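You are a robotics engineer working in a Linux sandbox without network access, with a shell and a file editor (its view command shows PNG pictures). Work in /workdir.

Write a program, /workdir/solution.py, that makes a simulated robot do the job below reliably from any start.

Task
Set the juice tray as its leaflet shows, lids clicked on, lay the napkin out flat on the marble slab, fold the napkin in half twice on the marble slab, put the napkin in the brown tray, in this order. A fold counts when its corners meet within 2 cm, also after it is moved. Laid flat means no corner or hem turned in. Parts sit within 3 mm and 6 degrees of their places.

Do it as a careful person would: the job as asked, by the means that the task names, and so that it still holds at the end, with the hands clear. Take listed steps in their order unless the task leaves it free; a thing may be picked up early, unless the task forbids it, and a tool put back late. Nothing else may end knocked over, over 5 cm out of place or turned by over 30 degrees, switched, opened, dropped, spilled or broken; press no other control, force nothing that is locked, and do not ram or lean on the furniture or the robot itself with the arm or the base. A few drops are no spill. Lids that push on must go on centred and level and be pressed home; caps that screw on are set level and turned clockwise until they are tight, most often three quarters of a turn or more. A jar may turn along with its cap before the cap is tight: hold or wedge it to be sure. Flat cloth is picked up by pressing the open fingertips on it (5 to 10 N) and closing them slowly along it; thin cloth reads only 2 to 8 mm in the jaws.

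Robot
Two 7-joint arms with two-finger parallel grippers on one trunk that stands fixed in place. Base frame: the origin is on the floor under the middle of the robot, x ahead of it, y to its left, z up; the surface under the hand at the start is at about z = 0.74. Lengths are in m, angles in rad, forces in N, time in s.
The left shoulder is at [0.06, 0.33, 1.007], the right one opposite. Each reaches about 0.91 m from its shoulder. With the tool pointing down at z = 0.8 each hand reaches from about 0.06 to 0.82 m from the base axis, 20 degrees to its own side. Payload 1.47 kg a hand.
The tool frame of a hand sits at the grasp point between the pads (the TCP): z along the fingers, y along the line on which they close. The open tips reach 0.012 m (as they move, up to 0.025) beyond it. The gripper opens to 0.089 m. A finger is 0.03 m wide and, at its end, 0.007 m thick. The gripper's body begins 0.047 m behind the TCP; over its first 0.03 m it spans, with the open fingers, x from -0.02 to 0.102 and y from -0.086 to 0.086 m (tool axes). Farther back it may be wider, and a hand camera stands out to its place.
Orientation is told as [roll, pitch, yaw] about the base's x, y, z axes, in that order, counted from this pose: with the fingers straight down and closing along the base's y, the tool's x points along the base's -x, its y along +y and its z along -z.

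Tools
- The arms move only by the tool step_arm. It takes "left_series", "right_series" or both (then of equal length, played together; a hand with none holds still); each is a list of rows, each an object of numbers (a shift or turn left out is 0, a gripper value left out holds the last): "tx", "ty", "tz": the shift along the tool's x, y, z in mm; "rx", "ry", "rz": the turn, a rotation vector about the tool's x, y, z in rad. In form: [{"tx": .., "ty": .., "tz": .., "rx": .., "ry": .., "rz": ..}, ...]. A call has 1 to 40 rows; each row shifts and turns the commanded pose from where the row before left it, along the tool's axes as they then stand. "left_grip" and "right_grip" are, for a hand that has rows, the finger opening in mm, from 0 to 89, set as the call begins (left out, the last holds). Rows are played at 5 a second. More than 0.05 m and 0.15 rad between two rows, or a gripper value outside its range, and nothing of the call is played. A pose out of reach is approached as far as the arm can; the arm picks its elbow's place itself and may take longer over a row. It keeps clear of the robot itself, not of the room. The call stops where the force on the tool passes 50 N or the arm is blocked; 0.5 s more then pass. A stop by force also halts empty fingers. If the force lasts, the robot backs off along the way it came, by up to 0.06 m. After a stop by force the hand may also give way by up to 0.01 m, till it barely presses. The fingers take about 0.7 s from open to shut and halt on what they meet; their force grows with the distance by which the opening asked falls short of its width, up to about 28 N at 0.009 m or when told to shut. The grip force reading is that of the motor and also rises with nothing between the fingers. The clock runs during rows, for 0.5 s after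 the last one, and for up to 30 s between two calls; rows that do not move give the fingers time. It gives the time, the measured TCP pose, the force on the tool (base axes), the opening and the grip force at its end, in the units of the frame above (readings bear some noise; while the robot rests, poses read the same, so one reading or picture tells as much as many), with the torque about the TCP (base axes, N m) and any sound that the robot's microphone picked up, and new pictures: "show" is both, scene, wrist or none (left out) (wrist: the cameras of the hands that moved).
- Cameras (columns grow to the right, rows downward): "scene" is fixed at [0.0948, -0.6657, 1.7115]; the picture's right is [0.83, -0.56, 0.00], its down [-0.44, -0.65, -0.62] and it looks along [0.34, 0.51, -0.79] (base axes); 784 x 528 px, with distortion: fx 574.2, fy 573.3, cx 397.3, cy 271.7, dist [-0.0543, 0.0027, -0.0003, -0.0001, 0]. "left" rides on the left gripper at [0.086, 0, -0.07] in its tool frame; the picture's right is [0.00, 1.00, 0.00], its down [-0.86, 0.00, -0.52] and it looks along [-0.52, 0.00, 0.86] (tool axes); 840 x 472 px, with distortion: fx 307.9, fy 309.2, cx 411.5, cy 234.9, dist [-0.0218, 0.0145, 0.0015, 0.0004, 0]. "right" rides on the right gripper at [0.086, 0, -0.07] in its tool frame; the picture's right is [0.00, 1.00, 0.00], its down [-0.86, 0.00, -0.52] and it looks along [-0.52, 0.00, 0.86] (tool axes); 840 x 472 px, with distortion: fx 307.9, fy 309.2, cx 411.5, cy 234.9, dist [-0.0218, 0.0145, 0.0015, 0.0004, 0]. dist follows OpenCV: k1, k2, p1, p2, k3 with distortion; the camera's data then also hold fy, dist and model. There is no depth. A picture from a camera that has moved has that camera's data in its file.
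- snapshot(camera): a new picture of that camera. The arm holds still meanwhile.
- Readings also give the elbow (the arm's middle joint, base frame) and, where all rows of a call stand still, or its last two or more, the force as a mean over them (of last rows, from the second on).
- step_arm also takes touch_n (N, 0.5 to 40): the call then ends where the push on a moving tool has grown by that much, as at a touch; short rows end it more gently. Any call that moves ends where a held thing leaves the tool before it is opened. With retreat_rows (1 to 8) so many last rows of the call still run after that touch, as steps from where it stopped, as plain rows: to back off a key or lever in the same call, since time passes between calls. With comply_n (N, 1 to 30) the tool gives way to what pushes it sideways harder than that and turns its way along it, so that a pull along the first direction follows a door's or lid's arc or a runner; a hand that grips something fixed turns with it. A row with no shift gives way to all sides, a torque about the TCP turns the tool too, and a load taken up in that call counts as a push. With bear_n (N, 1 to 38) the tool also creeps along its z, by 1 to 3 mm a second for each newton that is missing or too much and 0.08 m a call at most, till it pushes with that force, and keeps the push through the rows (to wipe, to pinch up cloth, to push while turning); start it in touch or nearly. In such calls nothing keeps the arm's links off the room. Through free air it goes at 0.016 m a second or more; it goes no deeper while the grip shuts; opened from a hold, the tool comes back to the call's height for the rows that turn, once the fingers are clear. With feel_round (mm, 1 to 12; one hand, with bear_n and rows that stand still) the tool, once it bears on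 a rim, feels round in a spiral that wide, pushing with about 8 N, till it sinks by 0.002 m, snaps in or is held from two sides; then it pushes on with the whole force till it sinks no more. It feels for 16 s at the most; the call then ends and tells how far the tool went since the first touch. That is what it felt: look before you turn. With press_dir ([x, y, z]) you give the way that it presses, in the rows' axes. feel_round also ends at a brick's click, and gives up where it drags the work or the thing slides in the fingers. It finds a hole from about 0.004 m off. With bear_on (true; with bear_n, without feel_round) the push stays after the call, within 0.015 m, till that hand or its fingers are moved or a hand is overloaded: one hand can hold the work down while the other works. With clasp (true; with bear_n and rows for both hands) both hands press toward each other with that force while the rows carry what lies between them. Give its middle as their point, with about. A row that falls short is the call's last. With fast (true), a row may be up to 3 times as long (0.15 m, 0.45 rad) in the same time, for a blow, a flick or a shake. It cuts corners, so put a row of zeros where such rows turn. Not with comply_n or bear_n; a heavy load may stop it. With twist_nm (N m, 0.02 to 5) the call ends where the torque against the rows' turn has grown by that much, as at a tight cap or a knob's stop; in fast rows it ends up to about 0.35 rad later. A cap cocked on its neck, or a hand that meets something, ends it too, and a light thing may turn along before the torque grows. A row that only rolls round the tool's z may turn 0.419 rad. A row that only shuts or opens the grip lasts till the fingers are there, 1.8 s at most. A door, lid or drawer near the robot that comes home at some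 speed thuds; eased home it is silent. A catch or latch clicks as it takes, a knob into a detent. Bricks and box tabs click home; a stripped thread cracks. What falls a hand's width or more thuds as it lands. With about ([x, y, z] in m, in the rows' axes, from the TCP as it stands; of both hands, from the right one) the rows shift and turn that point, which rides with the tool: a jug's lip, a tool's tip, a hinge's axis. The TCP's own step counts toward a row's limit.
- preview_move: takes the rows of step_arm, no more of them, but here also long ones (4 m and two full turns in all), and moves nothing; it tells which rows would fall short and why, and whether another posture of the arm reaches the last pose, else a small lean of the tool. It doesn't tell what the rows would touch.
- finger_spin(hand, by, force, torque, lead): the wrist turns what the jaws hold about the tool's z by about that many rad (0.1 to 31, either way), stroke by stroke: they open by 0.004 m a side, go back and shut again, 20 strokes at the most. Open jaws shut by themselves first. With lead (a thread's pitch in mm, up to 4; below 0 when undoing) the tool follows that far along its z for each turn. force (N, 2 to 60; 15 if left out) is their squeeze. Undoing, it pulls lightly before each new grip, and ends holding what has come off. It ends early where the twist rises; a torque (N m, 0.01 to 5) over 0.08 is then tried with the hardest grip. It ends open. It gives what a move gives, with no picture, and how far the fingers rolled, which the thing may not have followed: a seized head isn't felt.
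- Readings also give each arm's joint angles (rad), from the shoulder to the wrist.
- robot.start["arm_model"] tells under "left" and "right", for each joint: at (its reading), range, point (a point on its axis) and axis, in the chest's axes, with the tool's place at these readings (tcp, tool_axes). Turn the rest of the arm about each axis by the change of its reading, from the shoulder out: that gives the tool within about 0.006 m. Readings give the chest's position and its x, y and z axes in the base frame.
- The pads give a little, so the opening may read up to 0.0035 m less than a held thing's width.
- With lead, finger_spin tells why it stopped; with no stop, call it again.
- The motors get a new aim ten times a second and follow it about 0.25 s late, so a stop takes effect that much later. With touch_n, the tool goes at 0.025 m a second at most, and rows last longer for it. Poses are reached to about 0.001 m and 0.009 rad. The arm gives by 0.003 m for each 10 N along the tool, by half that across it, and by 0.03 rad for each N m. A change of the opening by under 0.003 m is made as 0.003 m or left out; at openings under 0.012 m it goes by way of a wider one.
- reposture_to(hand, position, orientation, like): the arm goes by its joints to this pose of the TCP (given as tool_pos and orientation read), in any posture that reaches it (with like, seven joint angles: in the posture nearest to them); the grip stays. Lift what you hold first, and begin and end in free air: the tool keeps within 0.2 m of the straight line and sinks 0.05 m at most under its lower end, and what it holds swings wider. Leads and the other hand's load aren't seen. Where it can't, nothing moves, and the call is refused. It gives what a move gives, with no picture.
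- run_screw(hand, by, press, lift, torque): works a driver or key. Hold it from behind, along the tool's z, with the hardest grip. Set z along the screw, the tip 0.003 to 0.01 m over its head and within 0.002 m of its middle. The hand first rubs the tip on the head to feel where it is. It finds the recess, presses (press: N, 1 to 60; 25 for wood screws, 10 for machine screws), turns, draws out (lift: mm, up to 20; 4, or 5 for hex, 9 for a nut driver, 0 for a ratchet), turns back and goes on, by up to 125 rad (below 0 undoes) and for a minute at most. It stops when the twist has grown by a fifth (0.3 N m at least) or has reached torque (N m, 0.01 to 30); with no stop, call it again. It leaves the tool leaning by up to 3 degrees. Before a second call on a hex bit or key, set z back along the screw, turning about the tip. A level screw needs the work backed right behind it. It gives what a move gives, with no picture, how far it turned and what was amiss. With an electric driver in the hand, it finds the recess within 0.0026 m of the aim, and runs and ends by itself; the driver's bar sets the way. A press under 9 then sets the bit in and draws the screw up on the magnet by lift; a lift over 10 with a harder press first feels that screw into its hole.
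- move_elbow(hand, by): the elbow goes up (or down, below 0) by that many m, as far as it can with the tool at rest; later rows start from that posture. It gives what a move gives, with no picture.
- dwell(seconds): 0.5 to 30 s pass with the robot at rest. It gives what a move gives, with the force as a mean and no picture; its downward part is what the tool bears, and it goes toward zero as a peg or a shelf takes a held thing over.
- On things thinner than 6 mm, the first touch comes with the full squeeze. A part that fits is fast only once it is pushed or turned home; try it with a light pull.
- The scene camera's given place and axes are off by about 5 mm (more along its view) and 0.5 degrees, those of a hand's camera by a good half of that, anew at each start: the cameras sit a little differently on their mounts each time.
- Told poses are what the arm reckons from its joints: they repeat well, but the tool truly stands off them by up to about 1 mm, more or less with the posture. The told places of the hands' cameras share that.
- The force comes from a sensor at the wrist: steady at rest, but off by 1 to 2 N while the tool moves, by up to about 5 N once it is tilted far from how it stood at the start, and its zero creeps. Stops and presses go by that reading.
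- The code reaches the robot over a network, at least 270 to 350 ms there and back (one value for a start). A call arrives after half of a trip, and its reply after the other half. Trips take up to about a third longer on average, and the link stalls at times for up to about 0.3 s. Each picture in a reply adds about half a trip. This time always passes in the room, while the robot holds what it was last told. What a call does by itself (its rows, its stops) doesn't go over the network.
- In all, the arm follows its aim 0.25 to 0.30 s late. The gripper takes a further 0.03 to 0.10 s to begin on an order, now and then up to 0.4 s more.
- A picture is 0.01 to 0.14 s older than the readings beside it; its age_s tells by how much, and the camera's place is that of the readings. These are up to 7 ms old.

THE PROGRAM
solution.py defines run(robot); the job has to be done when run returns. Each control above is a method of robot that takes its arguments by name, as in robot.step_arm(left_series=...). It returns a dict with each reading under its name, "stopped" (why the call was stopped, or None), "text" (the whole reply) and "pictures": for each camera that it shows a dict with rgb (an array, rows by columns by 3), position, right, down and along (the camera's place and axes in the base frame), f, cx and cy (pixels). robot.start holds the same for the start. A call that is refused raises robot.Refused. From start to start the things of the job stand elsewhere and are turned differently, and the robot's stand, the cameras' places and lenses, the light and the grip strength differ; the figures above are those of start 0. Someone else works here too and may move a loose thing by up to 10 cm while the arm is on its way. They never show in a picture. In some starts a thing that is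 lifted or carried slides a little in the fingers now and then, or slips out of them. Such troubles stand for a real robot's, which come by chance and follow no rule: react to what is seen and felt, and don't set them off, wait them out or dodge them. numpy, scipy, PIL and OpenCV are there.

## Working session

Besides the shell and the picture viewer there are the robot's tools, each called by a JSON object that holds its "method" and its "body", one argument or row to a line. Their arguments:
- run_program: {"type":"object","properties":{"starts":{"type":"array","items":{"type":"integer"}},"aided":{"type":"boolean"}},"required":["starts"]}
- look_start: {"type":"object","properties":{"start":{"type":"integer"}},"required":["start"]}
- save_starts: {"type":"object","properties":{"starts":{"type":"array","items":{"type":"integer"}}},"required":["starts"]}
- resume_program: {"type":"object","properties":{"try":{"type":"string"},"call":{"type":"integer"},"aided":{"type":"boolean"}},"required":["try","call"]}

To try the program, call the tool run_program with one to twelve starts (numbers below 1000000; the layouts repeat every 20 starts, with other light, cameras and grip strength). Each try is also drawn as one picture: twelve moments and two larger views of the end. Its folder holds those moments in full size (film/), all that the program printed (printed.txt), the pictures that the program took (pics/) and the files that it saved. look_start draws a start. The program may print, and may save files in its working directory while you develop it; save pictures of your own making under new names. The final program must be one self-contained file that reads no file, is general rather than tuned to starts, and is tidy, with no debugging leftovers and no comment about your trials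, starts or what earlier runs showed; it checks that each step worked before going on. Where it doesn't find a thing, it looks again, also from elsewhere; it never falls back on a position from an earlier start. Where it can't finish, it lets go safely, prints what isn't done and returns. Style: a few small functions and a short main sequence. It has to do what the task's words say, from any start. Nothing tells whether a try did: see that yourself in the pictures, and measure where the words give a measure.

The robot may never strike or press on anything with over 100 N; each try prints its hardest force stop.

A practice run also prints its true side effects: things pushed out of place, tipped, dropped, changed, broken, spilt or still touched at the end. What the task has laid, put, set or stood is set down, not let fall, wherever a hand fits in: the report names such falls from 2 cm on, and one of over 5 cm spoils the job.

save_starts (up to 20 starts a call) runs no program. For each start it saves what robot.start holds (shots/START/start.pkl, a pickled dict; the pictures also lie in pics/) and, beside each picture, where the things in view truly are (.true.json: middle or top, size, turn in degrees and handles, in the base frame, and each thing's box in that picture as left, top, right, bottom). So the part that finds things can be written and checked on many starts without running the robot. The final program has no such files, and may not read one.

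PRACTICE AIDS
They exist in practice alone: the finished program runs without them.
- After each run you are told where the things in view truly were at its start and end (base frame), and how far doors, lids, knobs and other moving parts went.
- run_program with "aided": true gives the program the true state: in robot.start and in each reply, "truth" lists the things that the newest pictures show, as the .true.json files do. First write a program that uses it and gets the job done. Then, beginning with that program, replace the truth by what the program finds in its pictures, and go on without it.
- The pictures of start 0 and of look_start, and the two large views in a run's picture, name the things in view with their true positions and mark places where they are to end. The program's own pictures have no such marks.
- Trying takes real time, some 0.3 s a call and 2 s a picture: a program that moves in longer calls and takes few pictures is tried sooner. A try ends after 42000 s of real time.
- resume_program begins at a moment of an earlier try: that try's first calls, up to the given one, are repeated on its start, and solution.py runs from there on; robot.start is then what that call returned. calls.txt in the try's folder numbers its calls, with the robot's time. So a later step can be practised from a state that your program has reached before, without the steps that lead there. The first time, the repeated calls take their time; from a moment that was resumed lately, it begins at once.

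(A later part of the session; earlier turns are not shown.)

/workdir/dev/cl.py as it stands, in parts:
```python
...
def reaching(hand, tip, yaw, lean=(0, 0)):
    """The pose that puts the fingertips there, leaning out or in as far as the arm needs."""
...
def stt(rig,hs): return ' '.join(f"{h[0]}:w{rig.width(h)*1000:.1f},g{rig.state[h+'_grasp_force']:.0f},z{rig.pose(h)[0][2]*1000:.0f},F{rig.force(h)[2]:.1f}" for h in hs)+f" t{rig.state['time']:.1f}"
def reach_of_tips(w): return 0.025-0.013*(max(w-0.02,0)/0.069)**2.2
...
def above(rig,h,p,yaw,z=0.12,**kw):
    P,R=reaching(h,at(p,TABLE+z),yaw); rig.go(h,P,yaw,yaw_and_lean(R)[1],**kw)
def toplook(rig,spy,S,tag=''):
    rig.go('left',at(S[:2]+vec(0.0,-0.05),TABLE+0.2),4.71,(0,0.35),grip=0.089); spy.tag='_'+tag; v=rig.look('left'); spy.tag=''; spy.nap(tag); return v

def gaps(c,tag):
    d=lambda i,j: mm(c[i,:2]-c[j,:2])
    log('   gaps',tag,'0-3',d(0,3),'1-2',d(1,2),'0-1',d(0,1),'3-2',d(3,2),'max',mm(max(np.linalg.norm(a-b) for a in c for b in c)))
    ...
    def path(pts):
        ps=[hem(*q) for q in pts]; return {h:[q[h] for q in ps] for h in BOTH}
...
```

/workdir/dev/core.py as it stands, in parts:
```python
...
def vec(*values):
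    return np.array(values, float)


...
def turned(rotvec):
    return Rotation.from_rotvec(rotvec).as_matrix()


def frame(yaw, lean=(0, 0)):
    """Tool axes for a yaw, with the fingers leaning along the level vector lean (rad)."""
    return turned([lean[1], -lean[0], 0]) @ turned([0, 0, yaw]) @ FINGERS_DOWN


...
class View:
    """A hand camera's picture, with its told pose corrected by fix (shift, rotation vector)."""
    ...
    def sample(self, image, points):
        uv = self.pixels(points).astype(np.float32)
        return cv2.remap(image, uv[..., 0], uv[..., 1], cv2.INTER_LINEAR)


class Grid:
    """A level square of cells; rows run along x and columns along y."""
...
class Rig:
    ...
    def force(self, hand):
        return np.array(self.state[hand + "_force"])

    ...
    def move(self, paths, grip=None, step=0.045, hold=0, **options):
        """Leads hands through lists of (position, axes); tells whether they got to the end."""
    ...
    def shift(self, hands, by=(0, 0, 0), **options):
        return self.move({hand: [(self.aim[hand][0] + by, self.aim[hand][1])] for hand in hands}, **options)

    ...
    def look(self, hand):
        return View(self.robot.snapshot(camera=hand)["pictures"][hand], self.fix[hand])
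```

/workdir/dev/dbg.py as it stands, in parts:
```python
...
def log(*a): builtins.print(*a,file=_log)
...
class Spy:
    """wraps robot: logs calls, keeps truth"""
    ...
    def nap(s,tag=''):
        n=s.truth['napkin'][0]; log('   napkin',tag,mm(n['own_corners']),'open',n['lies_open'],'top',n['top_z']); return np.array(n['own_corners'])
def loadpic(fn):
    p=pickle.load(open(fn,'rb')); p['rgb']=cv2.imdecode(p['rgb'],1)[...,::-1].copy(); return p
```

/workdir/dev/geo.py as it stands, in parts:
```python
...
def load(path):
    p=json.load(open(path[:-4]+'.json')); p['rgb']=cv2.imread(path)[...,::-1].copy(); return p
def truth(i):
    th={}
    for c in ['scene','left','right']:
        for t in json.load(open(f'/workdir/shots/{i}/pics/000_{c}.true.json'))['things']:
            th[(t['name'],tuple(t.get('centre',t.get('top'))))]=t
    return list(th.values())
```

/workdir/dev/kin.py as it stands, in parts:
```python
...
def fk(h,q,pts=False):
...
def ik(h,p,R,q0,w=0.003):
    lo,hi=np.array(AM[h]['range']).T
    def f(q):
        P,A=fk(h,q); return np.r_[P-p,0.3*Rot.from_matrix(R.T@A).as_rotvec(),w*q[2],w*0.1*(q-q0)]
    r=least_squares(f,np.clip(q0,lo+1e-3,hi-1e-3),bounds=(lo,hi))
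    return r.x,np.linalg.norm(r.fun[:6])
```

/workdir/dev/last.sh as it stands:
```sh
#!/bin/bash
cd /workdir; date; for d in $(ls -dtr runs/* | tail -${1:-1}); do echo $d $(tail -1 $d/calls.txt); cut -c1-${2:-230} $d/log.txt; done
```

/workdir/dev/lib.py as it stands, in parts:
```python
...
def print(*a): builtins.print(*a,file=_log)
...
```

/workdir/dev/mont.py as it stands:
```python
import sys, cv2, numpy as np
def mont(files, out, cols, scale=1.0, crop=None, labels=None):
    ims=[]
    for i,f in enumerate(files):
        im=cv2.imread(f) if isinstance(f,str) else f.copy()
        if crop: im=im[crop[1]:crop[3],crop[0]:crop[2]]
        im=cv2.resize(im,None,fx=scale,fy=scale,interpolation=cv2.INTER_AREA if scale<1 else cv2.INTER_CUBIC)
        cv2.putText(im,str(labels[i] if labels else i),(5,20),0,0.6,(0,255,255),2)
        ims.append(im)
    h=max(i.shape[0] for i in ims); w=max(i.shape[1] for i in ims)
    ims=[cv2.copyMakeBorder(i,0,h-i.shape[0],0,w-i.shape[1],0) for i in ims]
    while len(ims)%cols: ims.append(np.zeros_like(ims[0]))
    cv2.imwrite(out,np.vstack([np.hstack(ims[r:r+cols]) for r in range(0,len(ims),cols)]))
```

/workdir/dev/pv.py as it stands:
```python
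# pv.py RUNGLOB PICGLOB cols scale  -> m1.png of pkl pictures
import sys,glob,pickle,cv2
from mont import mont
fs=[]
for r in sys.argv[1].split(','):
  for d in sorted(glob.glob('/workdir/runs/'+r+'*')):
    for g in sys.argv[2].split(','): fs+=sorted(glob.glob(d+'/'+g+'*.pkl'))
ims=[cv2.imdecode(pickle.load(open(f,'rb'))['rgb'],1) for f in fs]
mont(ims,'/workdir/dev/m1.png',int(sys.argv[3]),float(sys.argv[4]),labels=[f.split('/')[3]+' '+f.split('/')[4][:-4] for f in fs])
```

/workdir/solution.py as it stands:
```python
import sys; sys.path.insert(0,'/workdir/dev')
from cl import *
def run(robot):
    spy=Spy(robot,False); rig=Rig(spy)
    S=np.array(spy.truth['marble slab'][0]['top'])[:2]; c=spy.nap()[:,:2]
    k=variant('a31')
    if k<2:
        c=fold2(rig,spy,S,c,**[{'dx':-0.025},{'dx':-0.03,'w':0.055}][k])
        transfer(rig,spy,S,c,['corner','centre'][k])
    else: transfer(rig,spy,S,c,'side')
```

View /workdir/dev/m1.png

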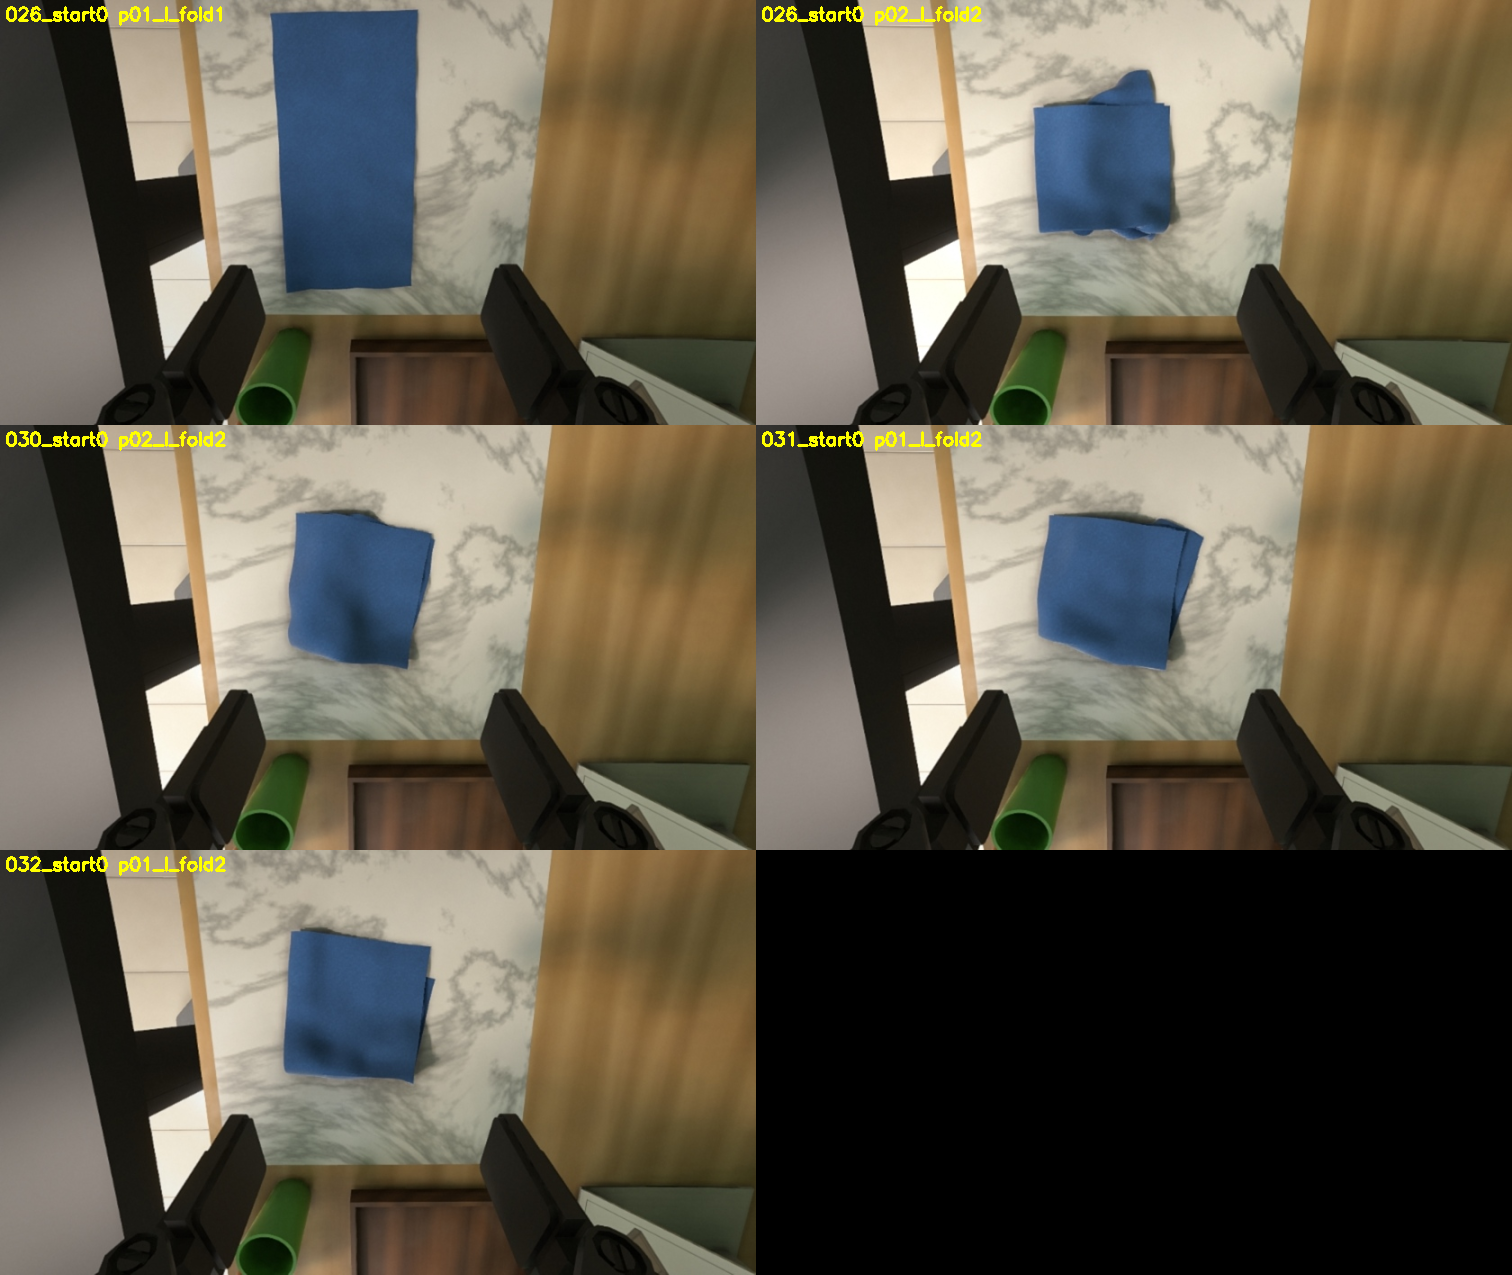

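```bash
cd /workdir/dev; cat kin.py; python - <<'E'
import pickle,numpy as np
np.set_printoptions(precision=3,suppress=True,linewidth=200)
s=pickle.load(open('/workdir/shots/0/start.pkl','rb'))
m=s['arm_model']['left']
print(m if not isinstance(m,dict) else {k:v for k,v in m.items()})
E
grep -n "joint 6" ../runs/03[123]_start0/log.txt | cut -c1-400 | head; grep -n "def \|fold" ../runs/00[5-9]*/solution.py ../runs/01[0-3]*/solution.py | cut -c1-200 | head -40
```

```text
import numpy as np, pickle
from scipy.spatial.transform import Rotation as Rot
from scipy.optimize import least_squares
S0=pickle.load(open('/workdir/shots/0/start.pkl','rb'))
AM=S0['arm_model']; CH=np.array([0,0,1.0069])
def fk(h,q,pts=False):
    m=AM[h]; R=np.eye(3); t=np.zeros(3); out=[]
    for i in range(7):
        a=np.array(m['axis'][i]); a=a/np.linalg.norm(a); p=np.array(m['point'][i])
        out.append(R@p+t+CH)
        Ri=Rot.from_rotvec(a*(q[i]-m['at'][i])).as_matrix()
        t=R@(p-Ri@p)+t; R=R@Ri
    P=R@np.array(m['tcp'])+t+CH; A=R@np.array(m['tool_axes']).T
    return (P,A,np.array(out)) if pts else (P,A)
def ik(h,p,R,q0,w=0.003):
    lo,hi=np.array(AM[h]['range']).T
    def f(q):
        P,A=fk(h,q); return np.r_[P-p,0.3*Rot.from_matrix(R.T@A).as_rotvec(),w*q[2],w*0.1*(q-q0)]
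    r=least_squares(f,np.clip(q0,lo+1e-3,hi-1e-3),bounds=(lo,hi))
    return r.x,np.linalg.norm(r.fun[:6])
{'at': [0.69848, -0.21572, -0.02199, 1.95529, -0.00716, 1.39958, -2.46458], 'range': [[-3.05433, 3.05433], [-2.02458, 2.05949], [-3.05433, 3.05433], [-0.05236, 3.15905], [-3.05433, 3.05433], [-1.65806, 3.10669], [-3.05433, 3.05433]], 'point': [[0.06, 0.33, 0.0], [0.06, 0.33, 0.0], [0.012, 0.3703, 0.2862], [0.052, 0.3382, 0.2974], [0.3254, 0.1187, 0.3163], [0.3254, 0.1187, 0.3163], [0.3849, 0.071, 0.2194]], 'axis': [[0.0, 0.0, -1.0], [0.6431, 0.7658, 0.0], [0.1639, -0.1376, -0.9768], [0.6264, 0.7795, -0.0047], [-0.7679, 0.6181, 0.1681], [0.6274, 0.7787, 0.0023], [-0.0032, -0.0004, 1.0]], 'slides': [False, False, False, False, False, False, False], 'tcp': [0.3853, 0.0711, 0.0696], 'tool_axes': [[-1.0, 0.0012, -0.0032], [0.0012, 1.0, 0.0004], [0.0032, 0.0004, -1.0]]}
../runs/031_start0/log.txt:14:[22] t=188  |l [480,-61,943] F[0.3, 0.3, 0.1] w4.1 g28  {'left hand out of reach, approached as far as the arm can': 'row 16 (row 16: joint 6 at its end (1 is at the shoulder); short by 0.009 m and 0.0 rad)'} W407
../runs/031_start0/log.txt:17:[23] t=190  |l [479,-63,944] F[-0.1, 0.2, -0.3] w4.1 g28  {'left hand out of reach, approached as far as the arm can': 'row 1 (row 1: joint 6 at its end (1 is at the shoulder); short by 0.017 m and 0.0 rad)'} W417
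../runs/031_start0/log.txt:20:[25] t=192  |l [493,-49,946] F[-0.2, 0.0, 0.1] w49.7 g0  {'left hand out of reach, approached as far as the arm can': 'row 1 (row 1: joint 6 at its end (1 is at the shoulder); short by 0.038 m and 0.0 rad)'} W428
../runs/031_start0/log.txt:21:[26] t=194  |l [487,-65,941] F[-0.3, 0.4, 0.0] w88.8 g0  {'left hand out of reach, approached as far as the arm can': 'row 5 (row 5: joint 6 at its end (1 is at the shoulder); short by 0.006 m and 0.122 rad)'} W432
../runs/032_start0/log.txt:14:[22] t=184  |l [500,-46,905] F[0.0, 0.5, 0.0] w2.7 g21  {'left hand out of reach, approached as far as the arm can': 'row 13 (row 13: joint 6 at its end (1 is at the shoulder); short by 0.025 m and 0.0 rad)'} W462
../runs/032_start0/log.txt:17:[23] t=185  |l [500,-48,905] F[-0.2, 0.1, -0.1] w2.7 g20  {'left hand out of reach, approached as far as the arm can': 'row 1 (row 1: joint 6 at its end (1 is at the shoulder); short by 0.011 m and 0.0 rad)'} W471
../runs/032_start0/log.txt:18:[25] t=188  |l [500,-47,914] F[-0.1, 0.2, 0.4] w59.7 g0  {'left hand out of reach, approached as far as the arm can': 'row 1 (row 1: joint 6 at its end (1 is at the shoulder); short by 0.03 m and 0.0 rad)'} W485
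../runs/032_start0/log.txt:19:[26] t=190  |l [492,-64,917] F[-0.3, 0.1, 0.1] w88.8 g0  {'left hand out of reach, approached as far as the arm can': 'row 3 (row 3: joint 6 at its end (1 is at the shoulder); short by 0.005 m and 0.07 rad)'} W487
../runs/033_start0/log.txt:4:[11] t=189  |l [505,-17,905] F[-0.3, 0.6, 0.0] w9.7 g25  {'left hand out of reach, approached as far as the arm can': 'row 11 (row 11: joint 6 at its end (1 is at the shoulder); short by 0.023 m and 0.0 rad)'} W199
../runs/033_start0/log.txt:7:[12] t=190  |l [505,-19,905] F[-0.5, 0.5, 0.0] w9.7 g25  {'left hand out of reach, approached as far as the arm can': 'row 1 (row 1: joint 6 at its end (1 is at the shoulder); short by 0.013 m and 0.0 rad)'} W206
../runs/005_start7/solution.py:3:def run(robot):
../runs/005_start7/solution.py:7:    def both(pts,hw,**kw): b.move({'left':[tcp(S+V(x,hw,h),RL) for x,h in pts],'right':[tcp(S+V(x,-hw,h),RR) for x,h in pts]},**kw)
../runs/006_start7/solution.py:3:def run(robot):
../runs/006_start7/solution.py:7:    def both(pts,hw,**kw): b.move({'left':[tcp(S+V(x,hw,h),RL) for x,h in pts],'right':[tcp(S+V(x,-hw,h),RR) for x,h in pts]},**kw)
../runs/007_start7/solution.py:3:def run(robot):
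../runs/007_start7/solution.py:17:    def both(pts,**kw): b.move({'left':[tcp(PL+n*x+V(0,0,h),RL) for x,h in pts],'right':[tcp(PR+n*x+V(0,0,h),RR) for x,h in pts]},**kw)
../runs/008_start7/solution.py:3:def run(robot):
../runs/008_start7/solution.py:24:    def both(pts,**kw): b.move({'left':[tcp(PL+n*x+V(0,0,h),down(ang+yl,(-0.2*x/0.24,0))) for x,h in pts],'right':[tcp(PR+n*x+V(0,0,h),RR) for x,h in pts]},**kw)
../runs/009_start7/solution.py:3:def run(robot):
../runs/009_start7/solution.py:24:    def both(pts,**kw): b.move({'left':[tcp(PL+n*x+V(0,0,h),down(ang+yl,(-0.2*x/0.24,0))) for x,h in pts],'right':[tcp(PR+n*x+V(0,0,h),RR) for x,h in pts]},**kw)
../runs/010_start7/solution.py:3:def run(robot):
../runs/010_start7/solution.py:24:    def both(pts,**kw): b.move({'left':[tcp(PL+n*x+V(0,0,h),down(ang+yl,(-0.2*x/0.24,0))) for x,h in pts],'right':[tcp(PR+n*x+V(0,0,h),RR) for x,h in pts]},**kw)
../runs/011_start7/solution.py:3:def run(robot):
../runs/011_start7/solution.py:19:    def both(pts,**kw): b.move({'left':[tcp(S+V(x,hw,h),down(yl,(l,0))) for x,h,l in pts],'right':[tcp(S+V(x,-hw,h),down(yr,(l,0))) for x,h,l in pts]},**kw)
../runs/012_start7/solution.py:3:def run(robot):
../runs/013_start7/solution.py:3:def run(robot):
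```

```bash
cd /workdir/dev; python - <<'E'
import cv2,glob
from mont import mont
fs=[glob.glob(f'/workdir/shots/{i}/pics/*scene.png')[0] for i in range(20)]
mont([cv2.imread(f) for f in fs],'m1.png',5,0.42,labels=[str(i) for i in range(20)])
E
```

```text
(no output)
```

View /workdir/dev/m1.png

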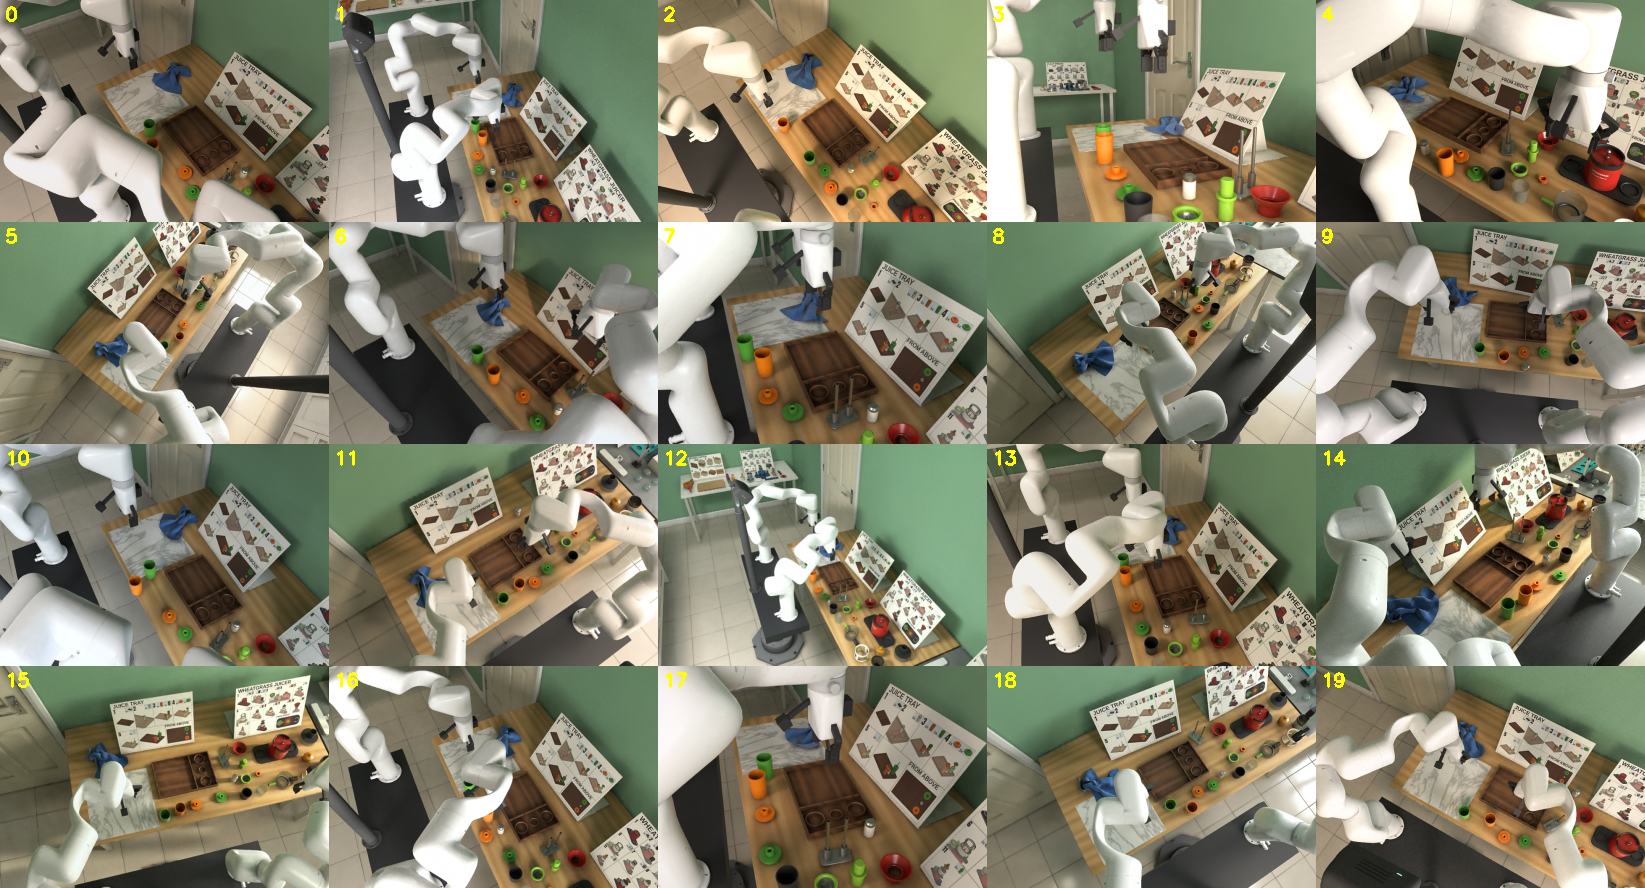

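```bash
cd /workdir; sed -n 15,40p runs/008_start7/solution.py | cut -c1-220; echo; sed -n 15,45p runs/010_start7/solution.py | cut -c1-220; tail -4 runs/031_start0/calls.txt | cut -c1-300; ls runs/031_start0/film
```

```text
    tg={'left':(PL,RL),'right':(PR,RR)}
    T={h:tcp(p,R) for h,(p,R) in tg.items()}
    b.move({h:[(p+V(0,0,0.05),R),(p+V(0,0,0.004),R)] for h,(p,R) in T.items()},{h:w for h in tg},tag='above')
    b.move({h:[(None,None)] for h in tg},hold=3,bear_n=7,tag='bear')
    if k==1: r=b.move({h:[(None,None)] for h in tg},{h:0 for h in tg},tag='shut')
    else: r=b.move({h:[(None,None)] for h in tg},{h:0 for h in tg},bear_n=7,tag='shut')
    print([l for l in r['text'].split('\n') if not l.startswith(('left_','right_','chest'))])
    b.move({h:[(b.cmd[h][0]+V(0,0,0.02),None)] for h in tg},{h:0 for h in tg},step=0.01,tag='lift',show='wrist'); b.sync(*tg)
    b.nap()
    def both(pts,**kw): b.move({'left':[tcp(PL+n*x+V(0,0,h),down(ang+yl,(-0.2*x/0.24,0))) for x,h in pts],'right':[tcp(PR+n*x+V(0,0,h),RR) for x,h in pts]},**kw)
    D=L-2*a
    both([(0.02,0.06),(0.06,0.10),(D/2,0.115)],step=0.025); b.nap()
    both([(D-0.07,0.09),(D-0.02,0.05),(D,0.02)],step=0.025,show='wrist'); b.nap()
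    b.move({h:[(None,None)] for h in ('left','right')},{'left':50,'right':50},hold=1,show='wrist'); b.nap()
    b.move({'left':[(b.cmd['left'][0]+V(0,0,0.06),None),(S+V(0.0,-0.06,0.22),down(-1.57,(0,0.4)))],'right':[(b.cmd['right'][0]+V(0,0,0.06),None),(S+V(-0.1,-0.35,0.22),down(1.57))]},{'left':89})
    b.snap('left','top')
    b.nap()

    tg={'left':(PL,RL),'right':(PR,RR)}
    T={h:tcp(p,R) for h,(p,R) in tg.items()}
    b.move({h:[(p+V(0,0,0.05),R),(p+V(0,0,0.004),R)] for h,(p,R) in T.items()},{h:w for h in tg},tag='above')
    b.move({h:[(None,None)] for h in tg},hold=3,bear_n=7,tag='bear')
    if k==1: r=b.move({h:[(None,None)] for h in tg},{h:0 for h in tg},tag='shut')
    else: r=b.move({h:[(None,None)] for h in tg},{h:0 for h in tg},bear_n=7,tag='shut')
    print([l for l in r['text'].split('\n') if not l.startswith(('left_','right_','chest'))])
    b.move({h:[(b.cmd[h][0]+V(0,0,0.02),None)] for h in tg},{h:0 for h in tg},step=0.01,tag='lift',show='wrist'); b.sync(*tg)
    b.nap()
    def both(pts,**kw): b.move({'left':[tcp(PL+n*x+V(0,0,h),down(ang+yl,(-0.2*x/0.24,0))) for x,h in pts],'right':[tcp(PR+n*x+V(0,0,h),RR) for x,h in pts]},**kw)
    D=L-2*a
    both([(0.02,0.06),(0.06,0.10),(D/2,0.115)],step=0.025); b.nap()
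    both([(D-0.07,0.09),(D-0.02,0.05),(D,0.02)],step=0.025,show='wrist'); b.nap()
    b.move({h:[(None,None)] for h in ('left','right')},{'left':50,'right':50},hold=1,show='wrist'); b.nap()
    b.move({'left':[(b.cmd['left'][0]+V(0,0,0.06),None),(S+V(0.0,-0.06,0.22),down(-1.57,(0,0.4)))],'right':[(b.cmd['right'][0]+V(0,0,0.06),None),(S+V(-0.1,-0.35,0.22),down(1.57))]},{'left':89})
    b.snap('left','top')
    b.nap()
78 190.9 s step_arm
79 192.0 s step_arm
80 193.8 s step_arm
81 194.1 s snapshot
00_131s.png
01_142s.png
02_142s.png
03_150s.png
04_158s.png
05_158s.png
06_170s.png
07_170s.png
08_181s.png
09_191s.png
10_191s.png
11_194s.png
```

```bash
cd /workdir/dev; python - <<'E'
import cv2,glob
from mont import mont
fs=sorted(glob.glob('/workdir/runs/031_start0/film/*.png'))
fs=[fs[i] for i in (1,3,5,7,8,10)]
mont([cv2.imread(f) for f in fs],'m1.png',3,0.7,labels=[f[-10:] for f in fs])
print(cv2.imread(fs[0]).shape)
E
```

```text
(400, 640, 3)
```

View /workdir/dev/m1.png

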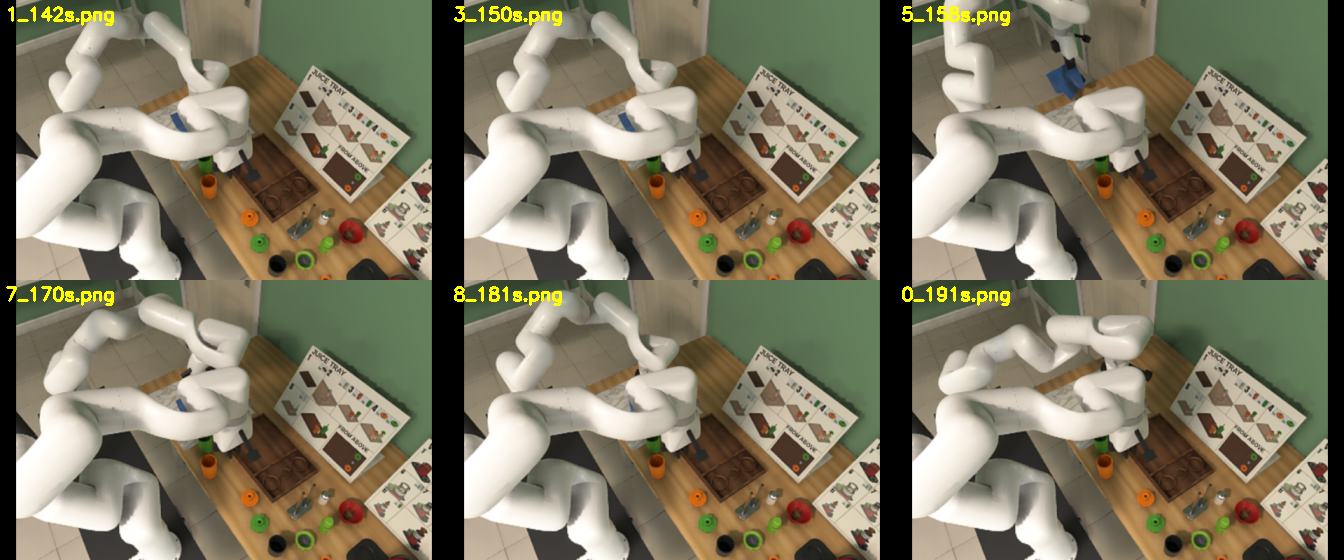

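```bash
cd /workdir/dev; cat > ortho.py <<'E'
# ortho.py cx cy half z cols files...  -> m1.png (x up? rows=x, cols=y)
import sys,glob,os; os.chdir('/workdir/dev')
from dbg import *
from mont import mont
def ortho(v,c,half,z,cell=0.001,ticks=True):
    g=Grid(c,half,z,cell); im=v.sample(v.rgb,g.points)[...,::-1].copy()
    if ticks:
        for ax in (0,1):
            for t in np.arange(np.ceil(g.corner[ax]/0.05)*0.05,g.corner[ax]+2*half,0.05):
                k=int(round((t-g.corner[ax])/cell))
                if ax==0: cv2.line(im,(0,k),(10,k),(0,255,255),1); cv2.putText(im,f'{t*1000:.0f}',(12,k+4),0,0.35,(0,255,255))
                else: cv2.line(im,(k,im.shape[0]-10),(k,im.shape[0]),(0,255,255),1); cv2.putText(im,f'{t*1000:.0f}',(k-10,im.shape[0]-12),0,0.35,(0,255,255))
    return im
if __name__=='__main__':
    cx,cy,half,z=map(float,sys.argv[1:5]); fs=sum([sorted(glob.glob('/workdir/runs/'+g+'*.pkl')) for g in sys.argv[6:]],[])
    mont([ortho(View(loadpic(f),np.zeros(6)),(cx,cy),half,z,half/250) for f in fs],'m1.png',int(sys.argv[5]),1,labels=[f[14:-4] for f in fs])
E
python ortho.py 0.47 0.2 0.25 0.74 3 '014_start0/p0[123]'
python - <<'E'
from kin import *
from core import frame,vec
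np.set_printoptions(precision=2,suppress=True,linewidth=200)
for sx,sy in [(0.365,0.175),(0.365,0.275),(0.465,0.125),(0.515,0.175),(0.515,0.275)]:
    q=np.array([0,0.2,0,1.4,0,1.2,0.]); E=sy+0.24; x=sx-0.05
    print('slab',sx,sy)
    for y,z,l in [(E,0.1,0),(E+0.03,0.1,-0.8),(E+0.06,0.0,-1.4),(E+0.01,0.0,-1.57),(E-0.05,0.08,-0.6),(E-0.15,0.08,0.3),(E-0.22,0.015,0.9)]:
        R=frame(np.pi,(0,l)); q,e=ik('left',vec(x,y,0.74+z)-0.025*R[:,2],R,q)
        print('  ',l,q,round(e,4),fk('left',q,True)[2][3:6:2].ravel())
E
```

```text
slab 0.365 0.175
   0 [-0.32 -0.57 -0.    2.87 -0.    0.84 -0.32] 0.0 [-0.05  0.29  1.28  0.24  0.39  1.11]
   -0.8 [-0.86  0.05 -0.    2.41  0.5   1.37 -1.14] 0.0 [0.1  0.38 1.3  0.28 0.59 1.08]
   -1.4 [-1.03  0.91  0.    1.84  0.54  1.74 -1.37] 0.0 [0.2  0.56 1.15 0.3  0.73 0.86]
   -1.57 [-0.99  0.99  0.    1.88  0.6   1.8  -1.42] 0.0 [0.21 0.56 1.12 0.3  0.7  0.82]
   -0.6 [-0.58 -0.24  0.01  2.73  0.57  1.08 -0.96] 0.0 [0.05 0.32 1.3  0.27 0.47 1.08]
   0.3 [ 0.44 -0.4   0.02  2.81 -0.34  0.9   0.69] 0.0 [-0.    0.36  1.3   0.26  0.23  1.09]
   0.9 [ 0.91  0.4   0.    2.29 -0.52  1.28  1.29] 0.0 [0.16 0.2  1.26 0.29 0.03 0.98]
slab 0.365 0.275
   0 [-0.62 -0.37 -0.01  2.73 -0.    0.79 -0.62] 0.0 [0.01 0.3  1.3  0.25 0.47 1.11]
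   -0.8 [-1.01  0.29 -0.    2.09  0.39  1.49 -1.19] 0.0 [0.13 0.44 1.27 0.29 0.69 1.08]
   -1.4 [-1.13  1.12  0.    1.39  0.47  1.98 -1.29] 0.0 [0.18 0.59 1.09 0.29 0.83 0.86]
   -1.57 [-1.1   1.16  0.    1.48  0.52  2.02 -1.33] 0.0 [0.19 0.59 1.08 0.3  0.8  0.81]
   -0.6 [-0.82 -0.02  0.    2.49  0.43  1.17 -1.09] 0.0 [0.09 0.36 1.3  0.28 0.56 1.08]
   0.3 [ 0.08 -0.54  0.02  2.93 -0.4   0.82  0.38] 0.0 [-0.05  0.34  1.29  0.24  0.31  1.09]
   0.9 [ 0.71  0.25  0.    2.56 -0.71  1.14  1.29] 0.0 [0.15 0.25 1.28 0.29 0.13 0.98]
slab 0.465 0.125
   0 [-0.1  -0.22 -0.    2.59 -0.    0.77 -0.1 ] 0.0 [0.05 0.33 1.3  0.34 0.36 1.11]
   -0.8 [-0.6   0.17 -0.    2.28  0.66  1.3  -0.99] 0.0 [0.14 0.39 1.29 0.37 0.55 1.07]
   -1.4 [-0.81  0.95  0.    1.76  0.75  1.72 -1.27] 0.0 [0.24 0.52 1.14 0.39 0.68 0.86]
   -1.57 [-0.76  1.03  0.    1.78  0.84  1.79 -1.33] 0.0 [0.26 0.52 1.11 0.4  0.65 0.81]
   -0.6 [-0.3  -0.02  0.    2.51  0.71  0.98 -0.8 ] 0.0 [0.1  0.34 1.3  0.36 0.42 1.08]
   0.3 [ 0.45 -0.02  0.01  2.44 -0.35  0.89  0.71] 0.0 [0.1  0.31 1.3  0.36 0.18 1.09]
   0.9 [ 0.83  0.64 -0.    1.88 -0.57  1.4   1.16] 0.0 [ 0.21  0.17  1.21  0.38 -0.02  0.98]
slab 0.515 0.175
   0 [-0.2  -0.04 -0.    2.4  -0.    0.78 -0.21] 0.0 [0.1  0.34 1.3  0.39 0.4  1.11]
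   -0.8 [-0.64  0.36  0.    2.    0.63  1.38 -0.96] 0.0 [0.18 0.42 1.26 0.42 0.6  1.07]
   -1.4 [-0.82  1.12  0.    1.41  0.77  1.85 -1.15] 0.0 [0.25 0.54 1.09 0.43 0.73 0.85]
   -1.57 [-0.77  1.17  0.    1.46  0.87  1.92 -1.19] 0.0 [0.27 0.53 1.07 0.44 0.7  0.81]
   -0.6 [-0.39  0.17  0.    2.27  0.65  1.05 -0.81] 0.0 [0.15 0.37 1.29 0.41 0.47 1.08]
   0.3 [ 0.3   0.06  0.01  2.35 -0.38  0.86  0.57] 0.0 [0.13 0.31 1.3  0.4  0.22 1.09]
   0.9 [ 0.69  0.64 -0.    1.88 -0.67  1.35  1.09] 0.0 [0.23 0.19 1.21 0.43 0.02 0.98]
slab 0.515 0.275
   0 [-0.42  0.06 -0.    2.28  0.    0.8  -0.43] 0.0 [0.12 0.36 1.3  0.4  0.48 1.11]
   -0.8 [-0.79  0.56  0.    1.69  0.53  1.53 -0.99] 0.0 [0.2  0.47 1.23 0.42 0.7  1.07]
   -1.4 [-0.95  1.46  0.    0.75  0.75  2.15 -0.97] 0.0 [0.23 0.57 0.99 0.42 0.83 0.85]
   -1.57 [-0.91  1.43  0.    0.93  0.83  2.15 -1.03] 0.0 [0.24 0.56 0.99 0.43 0.8  0.81]
   -0.6 [-0.59  0.3   0.    2.07  0.53  1.18 -0.9 ] 0.0 [0.17 0.41 1.27 0.42 0.57 1.08]
   0.3 [ 0.05  0.01  0.01  2.43 -0.44  0.77  0.38] 0.0 [0.11 0.33 1.3  0.39 0.31 1.09]
   0.9 [ 0.51  0.51 -0.    2.12 -0.82  1.21  1.09] 0.0 [0.22 0.24 1.24 0.43 0.12 0.98]
```

View /workdir/dev/m1.png

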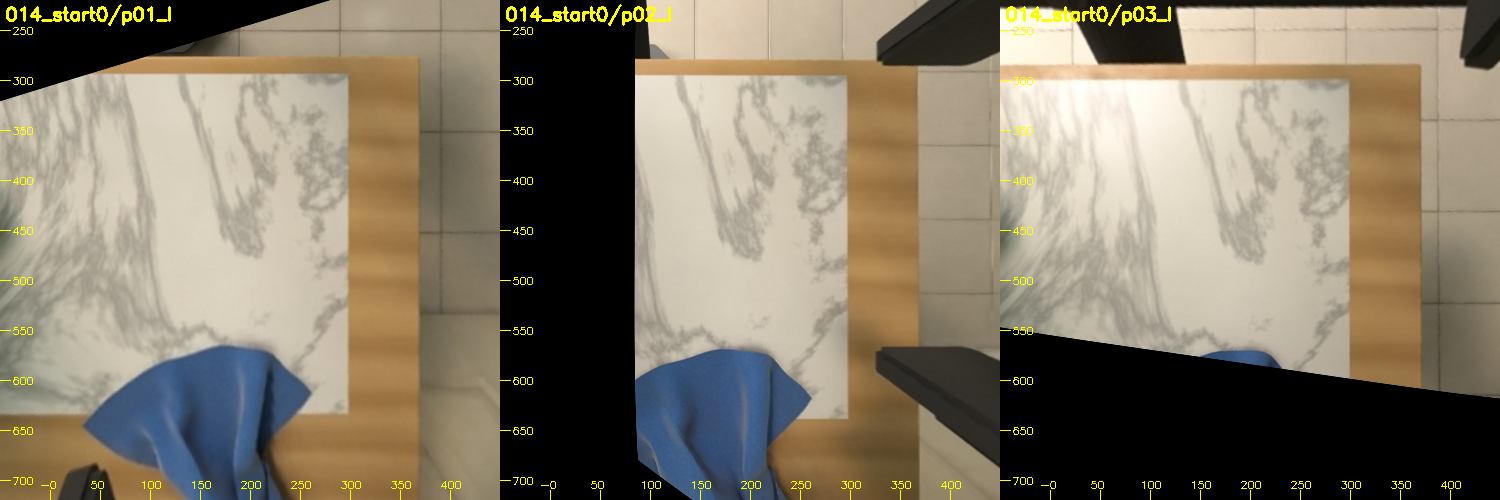

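```bash
cd /workdir; cat >> dev/cl.py <<'E'

def park(rig,h):
    s=1 if h=='left' else -1
    rig.go(h,vec(0.3,s*0.55,1.03),np.pi-s*0.6)
def tipped(tip,yaw,lean):
    R=frame(yaw,lean); return tip-TIP*R[:,2],R
def slide(rig,h,p,yaw,d,w=0.089,f=3,turn=0):
    low=TABLE+0.008-(0.025-reach_of_tips(w))
    above(rig,h,p,yaw,0.06,grip=w); rig.move({h:[reaching(h,at(p,low),yaw)]})
    rig.shift([h],hold=5,bear_n=f); o=stt(rig,[h])
    rig.move({h:[(rig.aim[h][0]+at(d,0),turned([0,0,turn])@rig.aim[h][1])]},step=0.012,bear_n=f); log('slide',o,'|',stt(rig,[h]),rig.force(h))
    rig.shift([h],(0,0,0.05))
def page(rig,spy,S,c,dx=0.045,over=0.035,end_lean=0.9,top=0.075):
    h='left'; E=S[1]+0.24; L=(c[0]+c[3])/2; Rr=(c[1]+c[2])/2
    slide(rig,h,L+vec(-0.068,-0.06),4.712,vec(0,E+over-L[1]),w=0.075)
    rig.go(h,at((L[0]-0.068,E-0.13),TABLE+0.2),4.71,(0,0.35),grip=0.089); spy.tag='_over'; rig.look(h); c=spy.nap('over'); gaps(c,'over'); c=c[:,:2]
    L=(c[0]+c[3])/2; Rr=(c[1]+c[2])/2; x=L[0]-dx
    rig.go(h,vec(x,E+0.06,TABLE+0.12),np.pi,(0,-0.6))
    P=lambda y,z,l,x=x: tipped(vec(x,y,TABLE+z),np.pi,(0,l))
    rig.move({h:[P(E+0.07,0.0,-1.5),P(E+0.008,0.002,-1.5)]},grip=0.06); spy.tag='_at'; rig.look(h)
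    rig.shift([h],grip=0.012,hold=1); rig.shift([h],grip=0,hold=2); log('grip',stt(rig,[h]),rig.force(h)); spy.nap('gripped'); rig.look(h)
    g=L[1]-(E+0.008); y0=E+0.008; y1=Rr[1]+g; x1=Rr[0]-dx
    pts=[(0.02,0.02,-1.2),(0.12,0.05,-0.8),(0.3,top,-0.3),(0.55,top,0.15),(0.8,0.05,0.55),(0.95,0.025,end_lean*0.9),(1,0.012,end_lean)]
    rig.move({h:[P(y0+s*(y1-y0),z,l,x+s*(x1-x)) for s,z,l in pts]},step=0.02,touch_n=12); gaps(spy.nap('turned'),'turned'); log(stt(rig,[h]),rig.state['left_joint angles']); spy.tag='_turned'; rig.look(h)
    rig.shift([h],grip=0.012,hold=2)
    rig.move({h:[P(y1-0.035,0.016,end_lean,x1),P(y1-0.05,0.1,0.3,x1)]},step=0.015)
    toplook(rig,spy,S+vec(0,0.05),'fold2'); c=spy.nap(); gaps(c,'fold2'); log('call',spy.n); return c[:,:2]
E
cat > solution.py <<'E'
import sys; sys.path.insert(0,'/workdir/dev')
from cl import *
def run(robot):
    spy=Spy(robot,True); rig=Rig(spy)
    S=np.array(spy.truth['marble slab'][0]['top'])[:2]; c=spy.nap()[:,:2]
    park(rig,'right')
    c=page(rig,spy,S,c)
E
sed -n 50,58p runs/026_start0/calls.txt
```

```text
50 121.7 s step_arm
51 124.5 s step_arm
52 127.0 s step_arm
53 131.3 s step_arm
54 131.7 s snapshot
55 135.1 s step_arm
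56 136.3 s step_arm
57 138.0 s step_arm
58 140.8 s step_arm
```

{"method": "resume_program", "body": {
  "try": "026_start0",
  "call": 54,
  "aided": true
}}

```text
start 0: the program ran to its end; ended at 181 s after 20 calls; force stops 0; side effects: none; picture: runs/034_start0/film.png
truly, at the start (base frame, m): white spice shaker middle [0.586, -0.488, 0.767], turned -118.0 degrees; green juice cup middle [0.37, -0.088, 0.782], turned 124.0 degrees; steel straw middle [0.481, -0.467, 0.82], turned -89.0 degrees; orange juice cup middle [0.328, -0.184, 0.782], turned -84.0 degrees; steel straw middle [0.525, -0.466, 0.82], turned -89.0 degrees; green cup lid middle [0.36, -0.432, 0.754], turned -97.0 degrees; orange cup lid middle [0.386, -0.344, 0.754], turned 5.0 degrees; napkin middle [0.685, 0.177, 0.759], its own corners [[0.785, 0.207, 0.744], [0.773, 0.114, 0.741], [0.644, 0.035, 0.741], [0.612, 0.262, 0.741]], 40% lying open; marble slab top [0.465, 0.125, 0.74], turned -90.0 degrees; brown tray top [0.545, -0.185, 0.746], turned -90.0 degrees; clear shot beaker middle [0.355, -0.607, 0.767], turned -90.0 degrees; clear juicing bowl middle [0.38, -0.75, 0.767], turned -90.0 degrees; black pulp beaker middle [0.355, -0.522, 0.767], turned -90.0 degrees; orange shaft seal middle [0.455, -0.635, 0.746], turned -90.0 degrees; green froth sieve middle [0.44, -0.555, 0.752], turned -90.0 degrees; white wiper cage middle [0.37, -0.905, 0.771], turned -70.0 degrees
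truly, at the end (base frame, m): white spice shaker middle [0.586, -0.488, 0.767], turned -118.0 degrees; green juice cup middle [0.37, -0.088, 0.782], turned 124.0 degrees; orange juice cup middle [0.328, -0.184, 0.782], turned -84.0 degrees; green cup lid middle [0.36, -0.432, 0.754], turned -97.0 degrees; napkin middle [0.443, 0.237, 0.741], its own corners [[0.505, 0.378, 0.742], [0.513, 0.103, 0.741], [0.504, 0.105, 0.741], [0.503, 0.378, 0.741]], 52% lying open; marble slab top [0.465, 0.125, 0.74], turned -90.0 degrees; brown tray top [0.545, -0.185, 0.746], turned -90.0 degrees; black pulp beaker middle [0.355, -0.522, 0.767], turned -90.0 degrees; clear shot beaker middle [0.355, -0.607, 0.767], turned -90.0 degrees; green froth sieve middle [0.44, -0.555, 0.752], turned -90.0 degrees; orange shaft seal middle [0.455, -0.635, 0.746], turned -90.0 degrees; green pusher middle [0.52, -0.56, 0.781], turned -90.0 degrees; clear juicing bowl middle [0.38, -0.75, 0.767], turned -90.0 degrees; red feed hopper middle [0.615, -0.575, 0.76], turned -90.0 degrees; brown tray middle [0.545, -0.24, 0.751], turned -90.0 degrees; red juicer base middle [0.565, -0.785, 0.805], turned -90.0 degrees
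```

```bash
cd /workdir; dev/last.sh 1 200; cd dev; python pv.py 034 'p0' 3 0.6
```

```text
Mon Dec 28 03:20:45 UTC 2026
runs/034_start0 74 180.4 s snapshot
   napkin  [[507,264,742],[509,-12,741],[499,-10,741],[506,260,741]] open 0.52 top 0.754
[1] t=136  |r [300,-550,1030] F[-0.1, -0.4, 0.4] w20.0 g0   W6
[2] t=138  |l [438,201,825] F[0.2, 0.2, 0.6] w74.8 g0   W8
[3] t=139  |l [439,202,765] F[-0.2, 0.4, 0.2] w74.8 g0   W11
[4] t=141 bear_n=3 |l [439,202,760] F[-0.2, 0.6, 2.7] w75.3 g1   W20
[5] t=144 bear_n=3 |l [438,340,760] F[-0.5, -0.9, 3.1] w75.3 g0   W42
slide l:w75.3,g1,z760,F2.7 t141.2 | l:w75.3,g0,z760,F3.1 t144.4 [-0.5 -0.9  3.1]
[6] t=146  |l [438,340,808] F[-0.1, 0.4, -0.2] w74.8 g0   W50
[7] t=147  |l [438,236,939] F[0.1, 0.0, 0.0] w88.8 g0   W53
[8] pic p01_l_over
   napkin over [[507,395,725],[508,124,741],[498,126,741],[506,392,726]] open 0.5 top 0.753
   gaps over 0-3 [1,3] 1-2 [10,-2] 0-1 [-1,271] 3-2 [8,266] max 271
[9] t=152  |l [461,424,858] F[0.6, -0.2, 0.1] w88.8 g0   W60
[10] t=154  |l [461,443,795] F[1.5, -1.5, 0.4] w59.9 g0  {'left hand out of reach, approached as far as the arm can': 'row 4 (row 4: joint 6, 7 at its end (1 is at the shoulder); short by 0.004 m and 
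[11] pic p02_l_at
[12] t=156  |l [461,443,795] F[1.0, -1.4, 0.2] w11.6 g0   W66
[13] t=157  |l [461,443,795] F[1.1, -1.3, 0.0] w0.0 g23   W69
grip l:w0.0,g23,z795,F0.0 t157.2 [ 1.1 -1.3  0. ]
   napkin gripped [[507,395,725],[508,124,741],[498,126,741],[506,392,726]] open 0.5 top 0.753
[14] pic p03_l_at
[15] t=174 touch_n=12 |l [458,126,768] F[-0.8, -1.4, 0.9] w0.0 g23   W94
   napkin turned [[507,395,725],[508,124,741],[498,126,741],[506,392,726]] open 0.5 top 0.753
   gaps turned 0-3 [1,3] 1-2 [10,-2] 0-1 [-1,271] 3-2 [8,266] max 271
l:w0.0,g23,z768,F0.9 t173.5 [0.78, 1.391, -0.01, 0.798, 2.559, -1.658, -2.192]
[16] pic p04_l_turned
[17] t=176  |l [458,126,768] F[-0.8, -1.2, 3.4] w11.6 g0   W106
[18] t=177  |l [457,115,768] F[-0.9, -1.3, 3.0] w11.6 g0  {'left hand out of reach, approached as far as the arm can': 'row 2 (row 2: joint 5, 6 at its end (1 is at the shoulder); short by 0.013 m and
[19] t=180  |l [464,126,940] F[-0.5, -0.2, 0.5] w88.8 g0   W128
[20] pic p05_l_fold2
   napkin fold2 [[505,378,742],[513,103,741],[504,105,741],[503,378,741]] open 0.52 top 0.745
   napkin  [[505,378,742],[513,103,741],[504,105,741],[503,378,741]] open 0.52 top 0.745
   gaps fold2 0-3 [2,0] 1-2 [9,-2] 0-1 [-8,275] 3-2 [-1,273] max 275
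call 20
```

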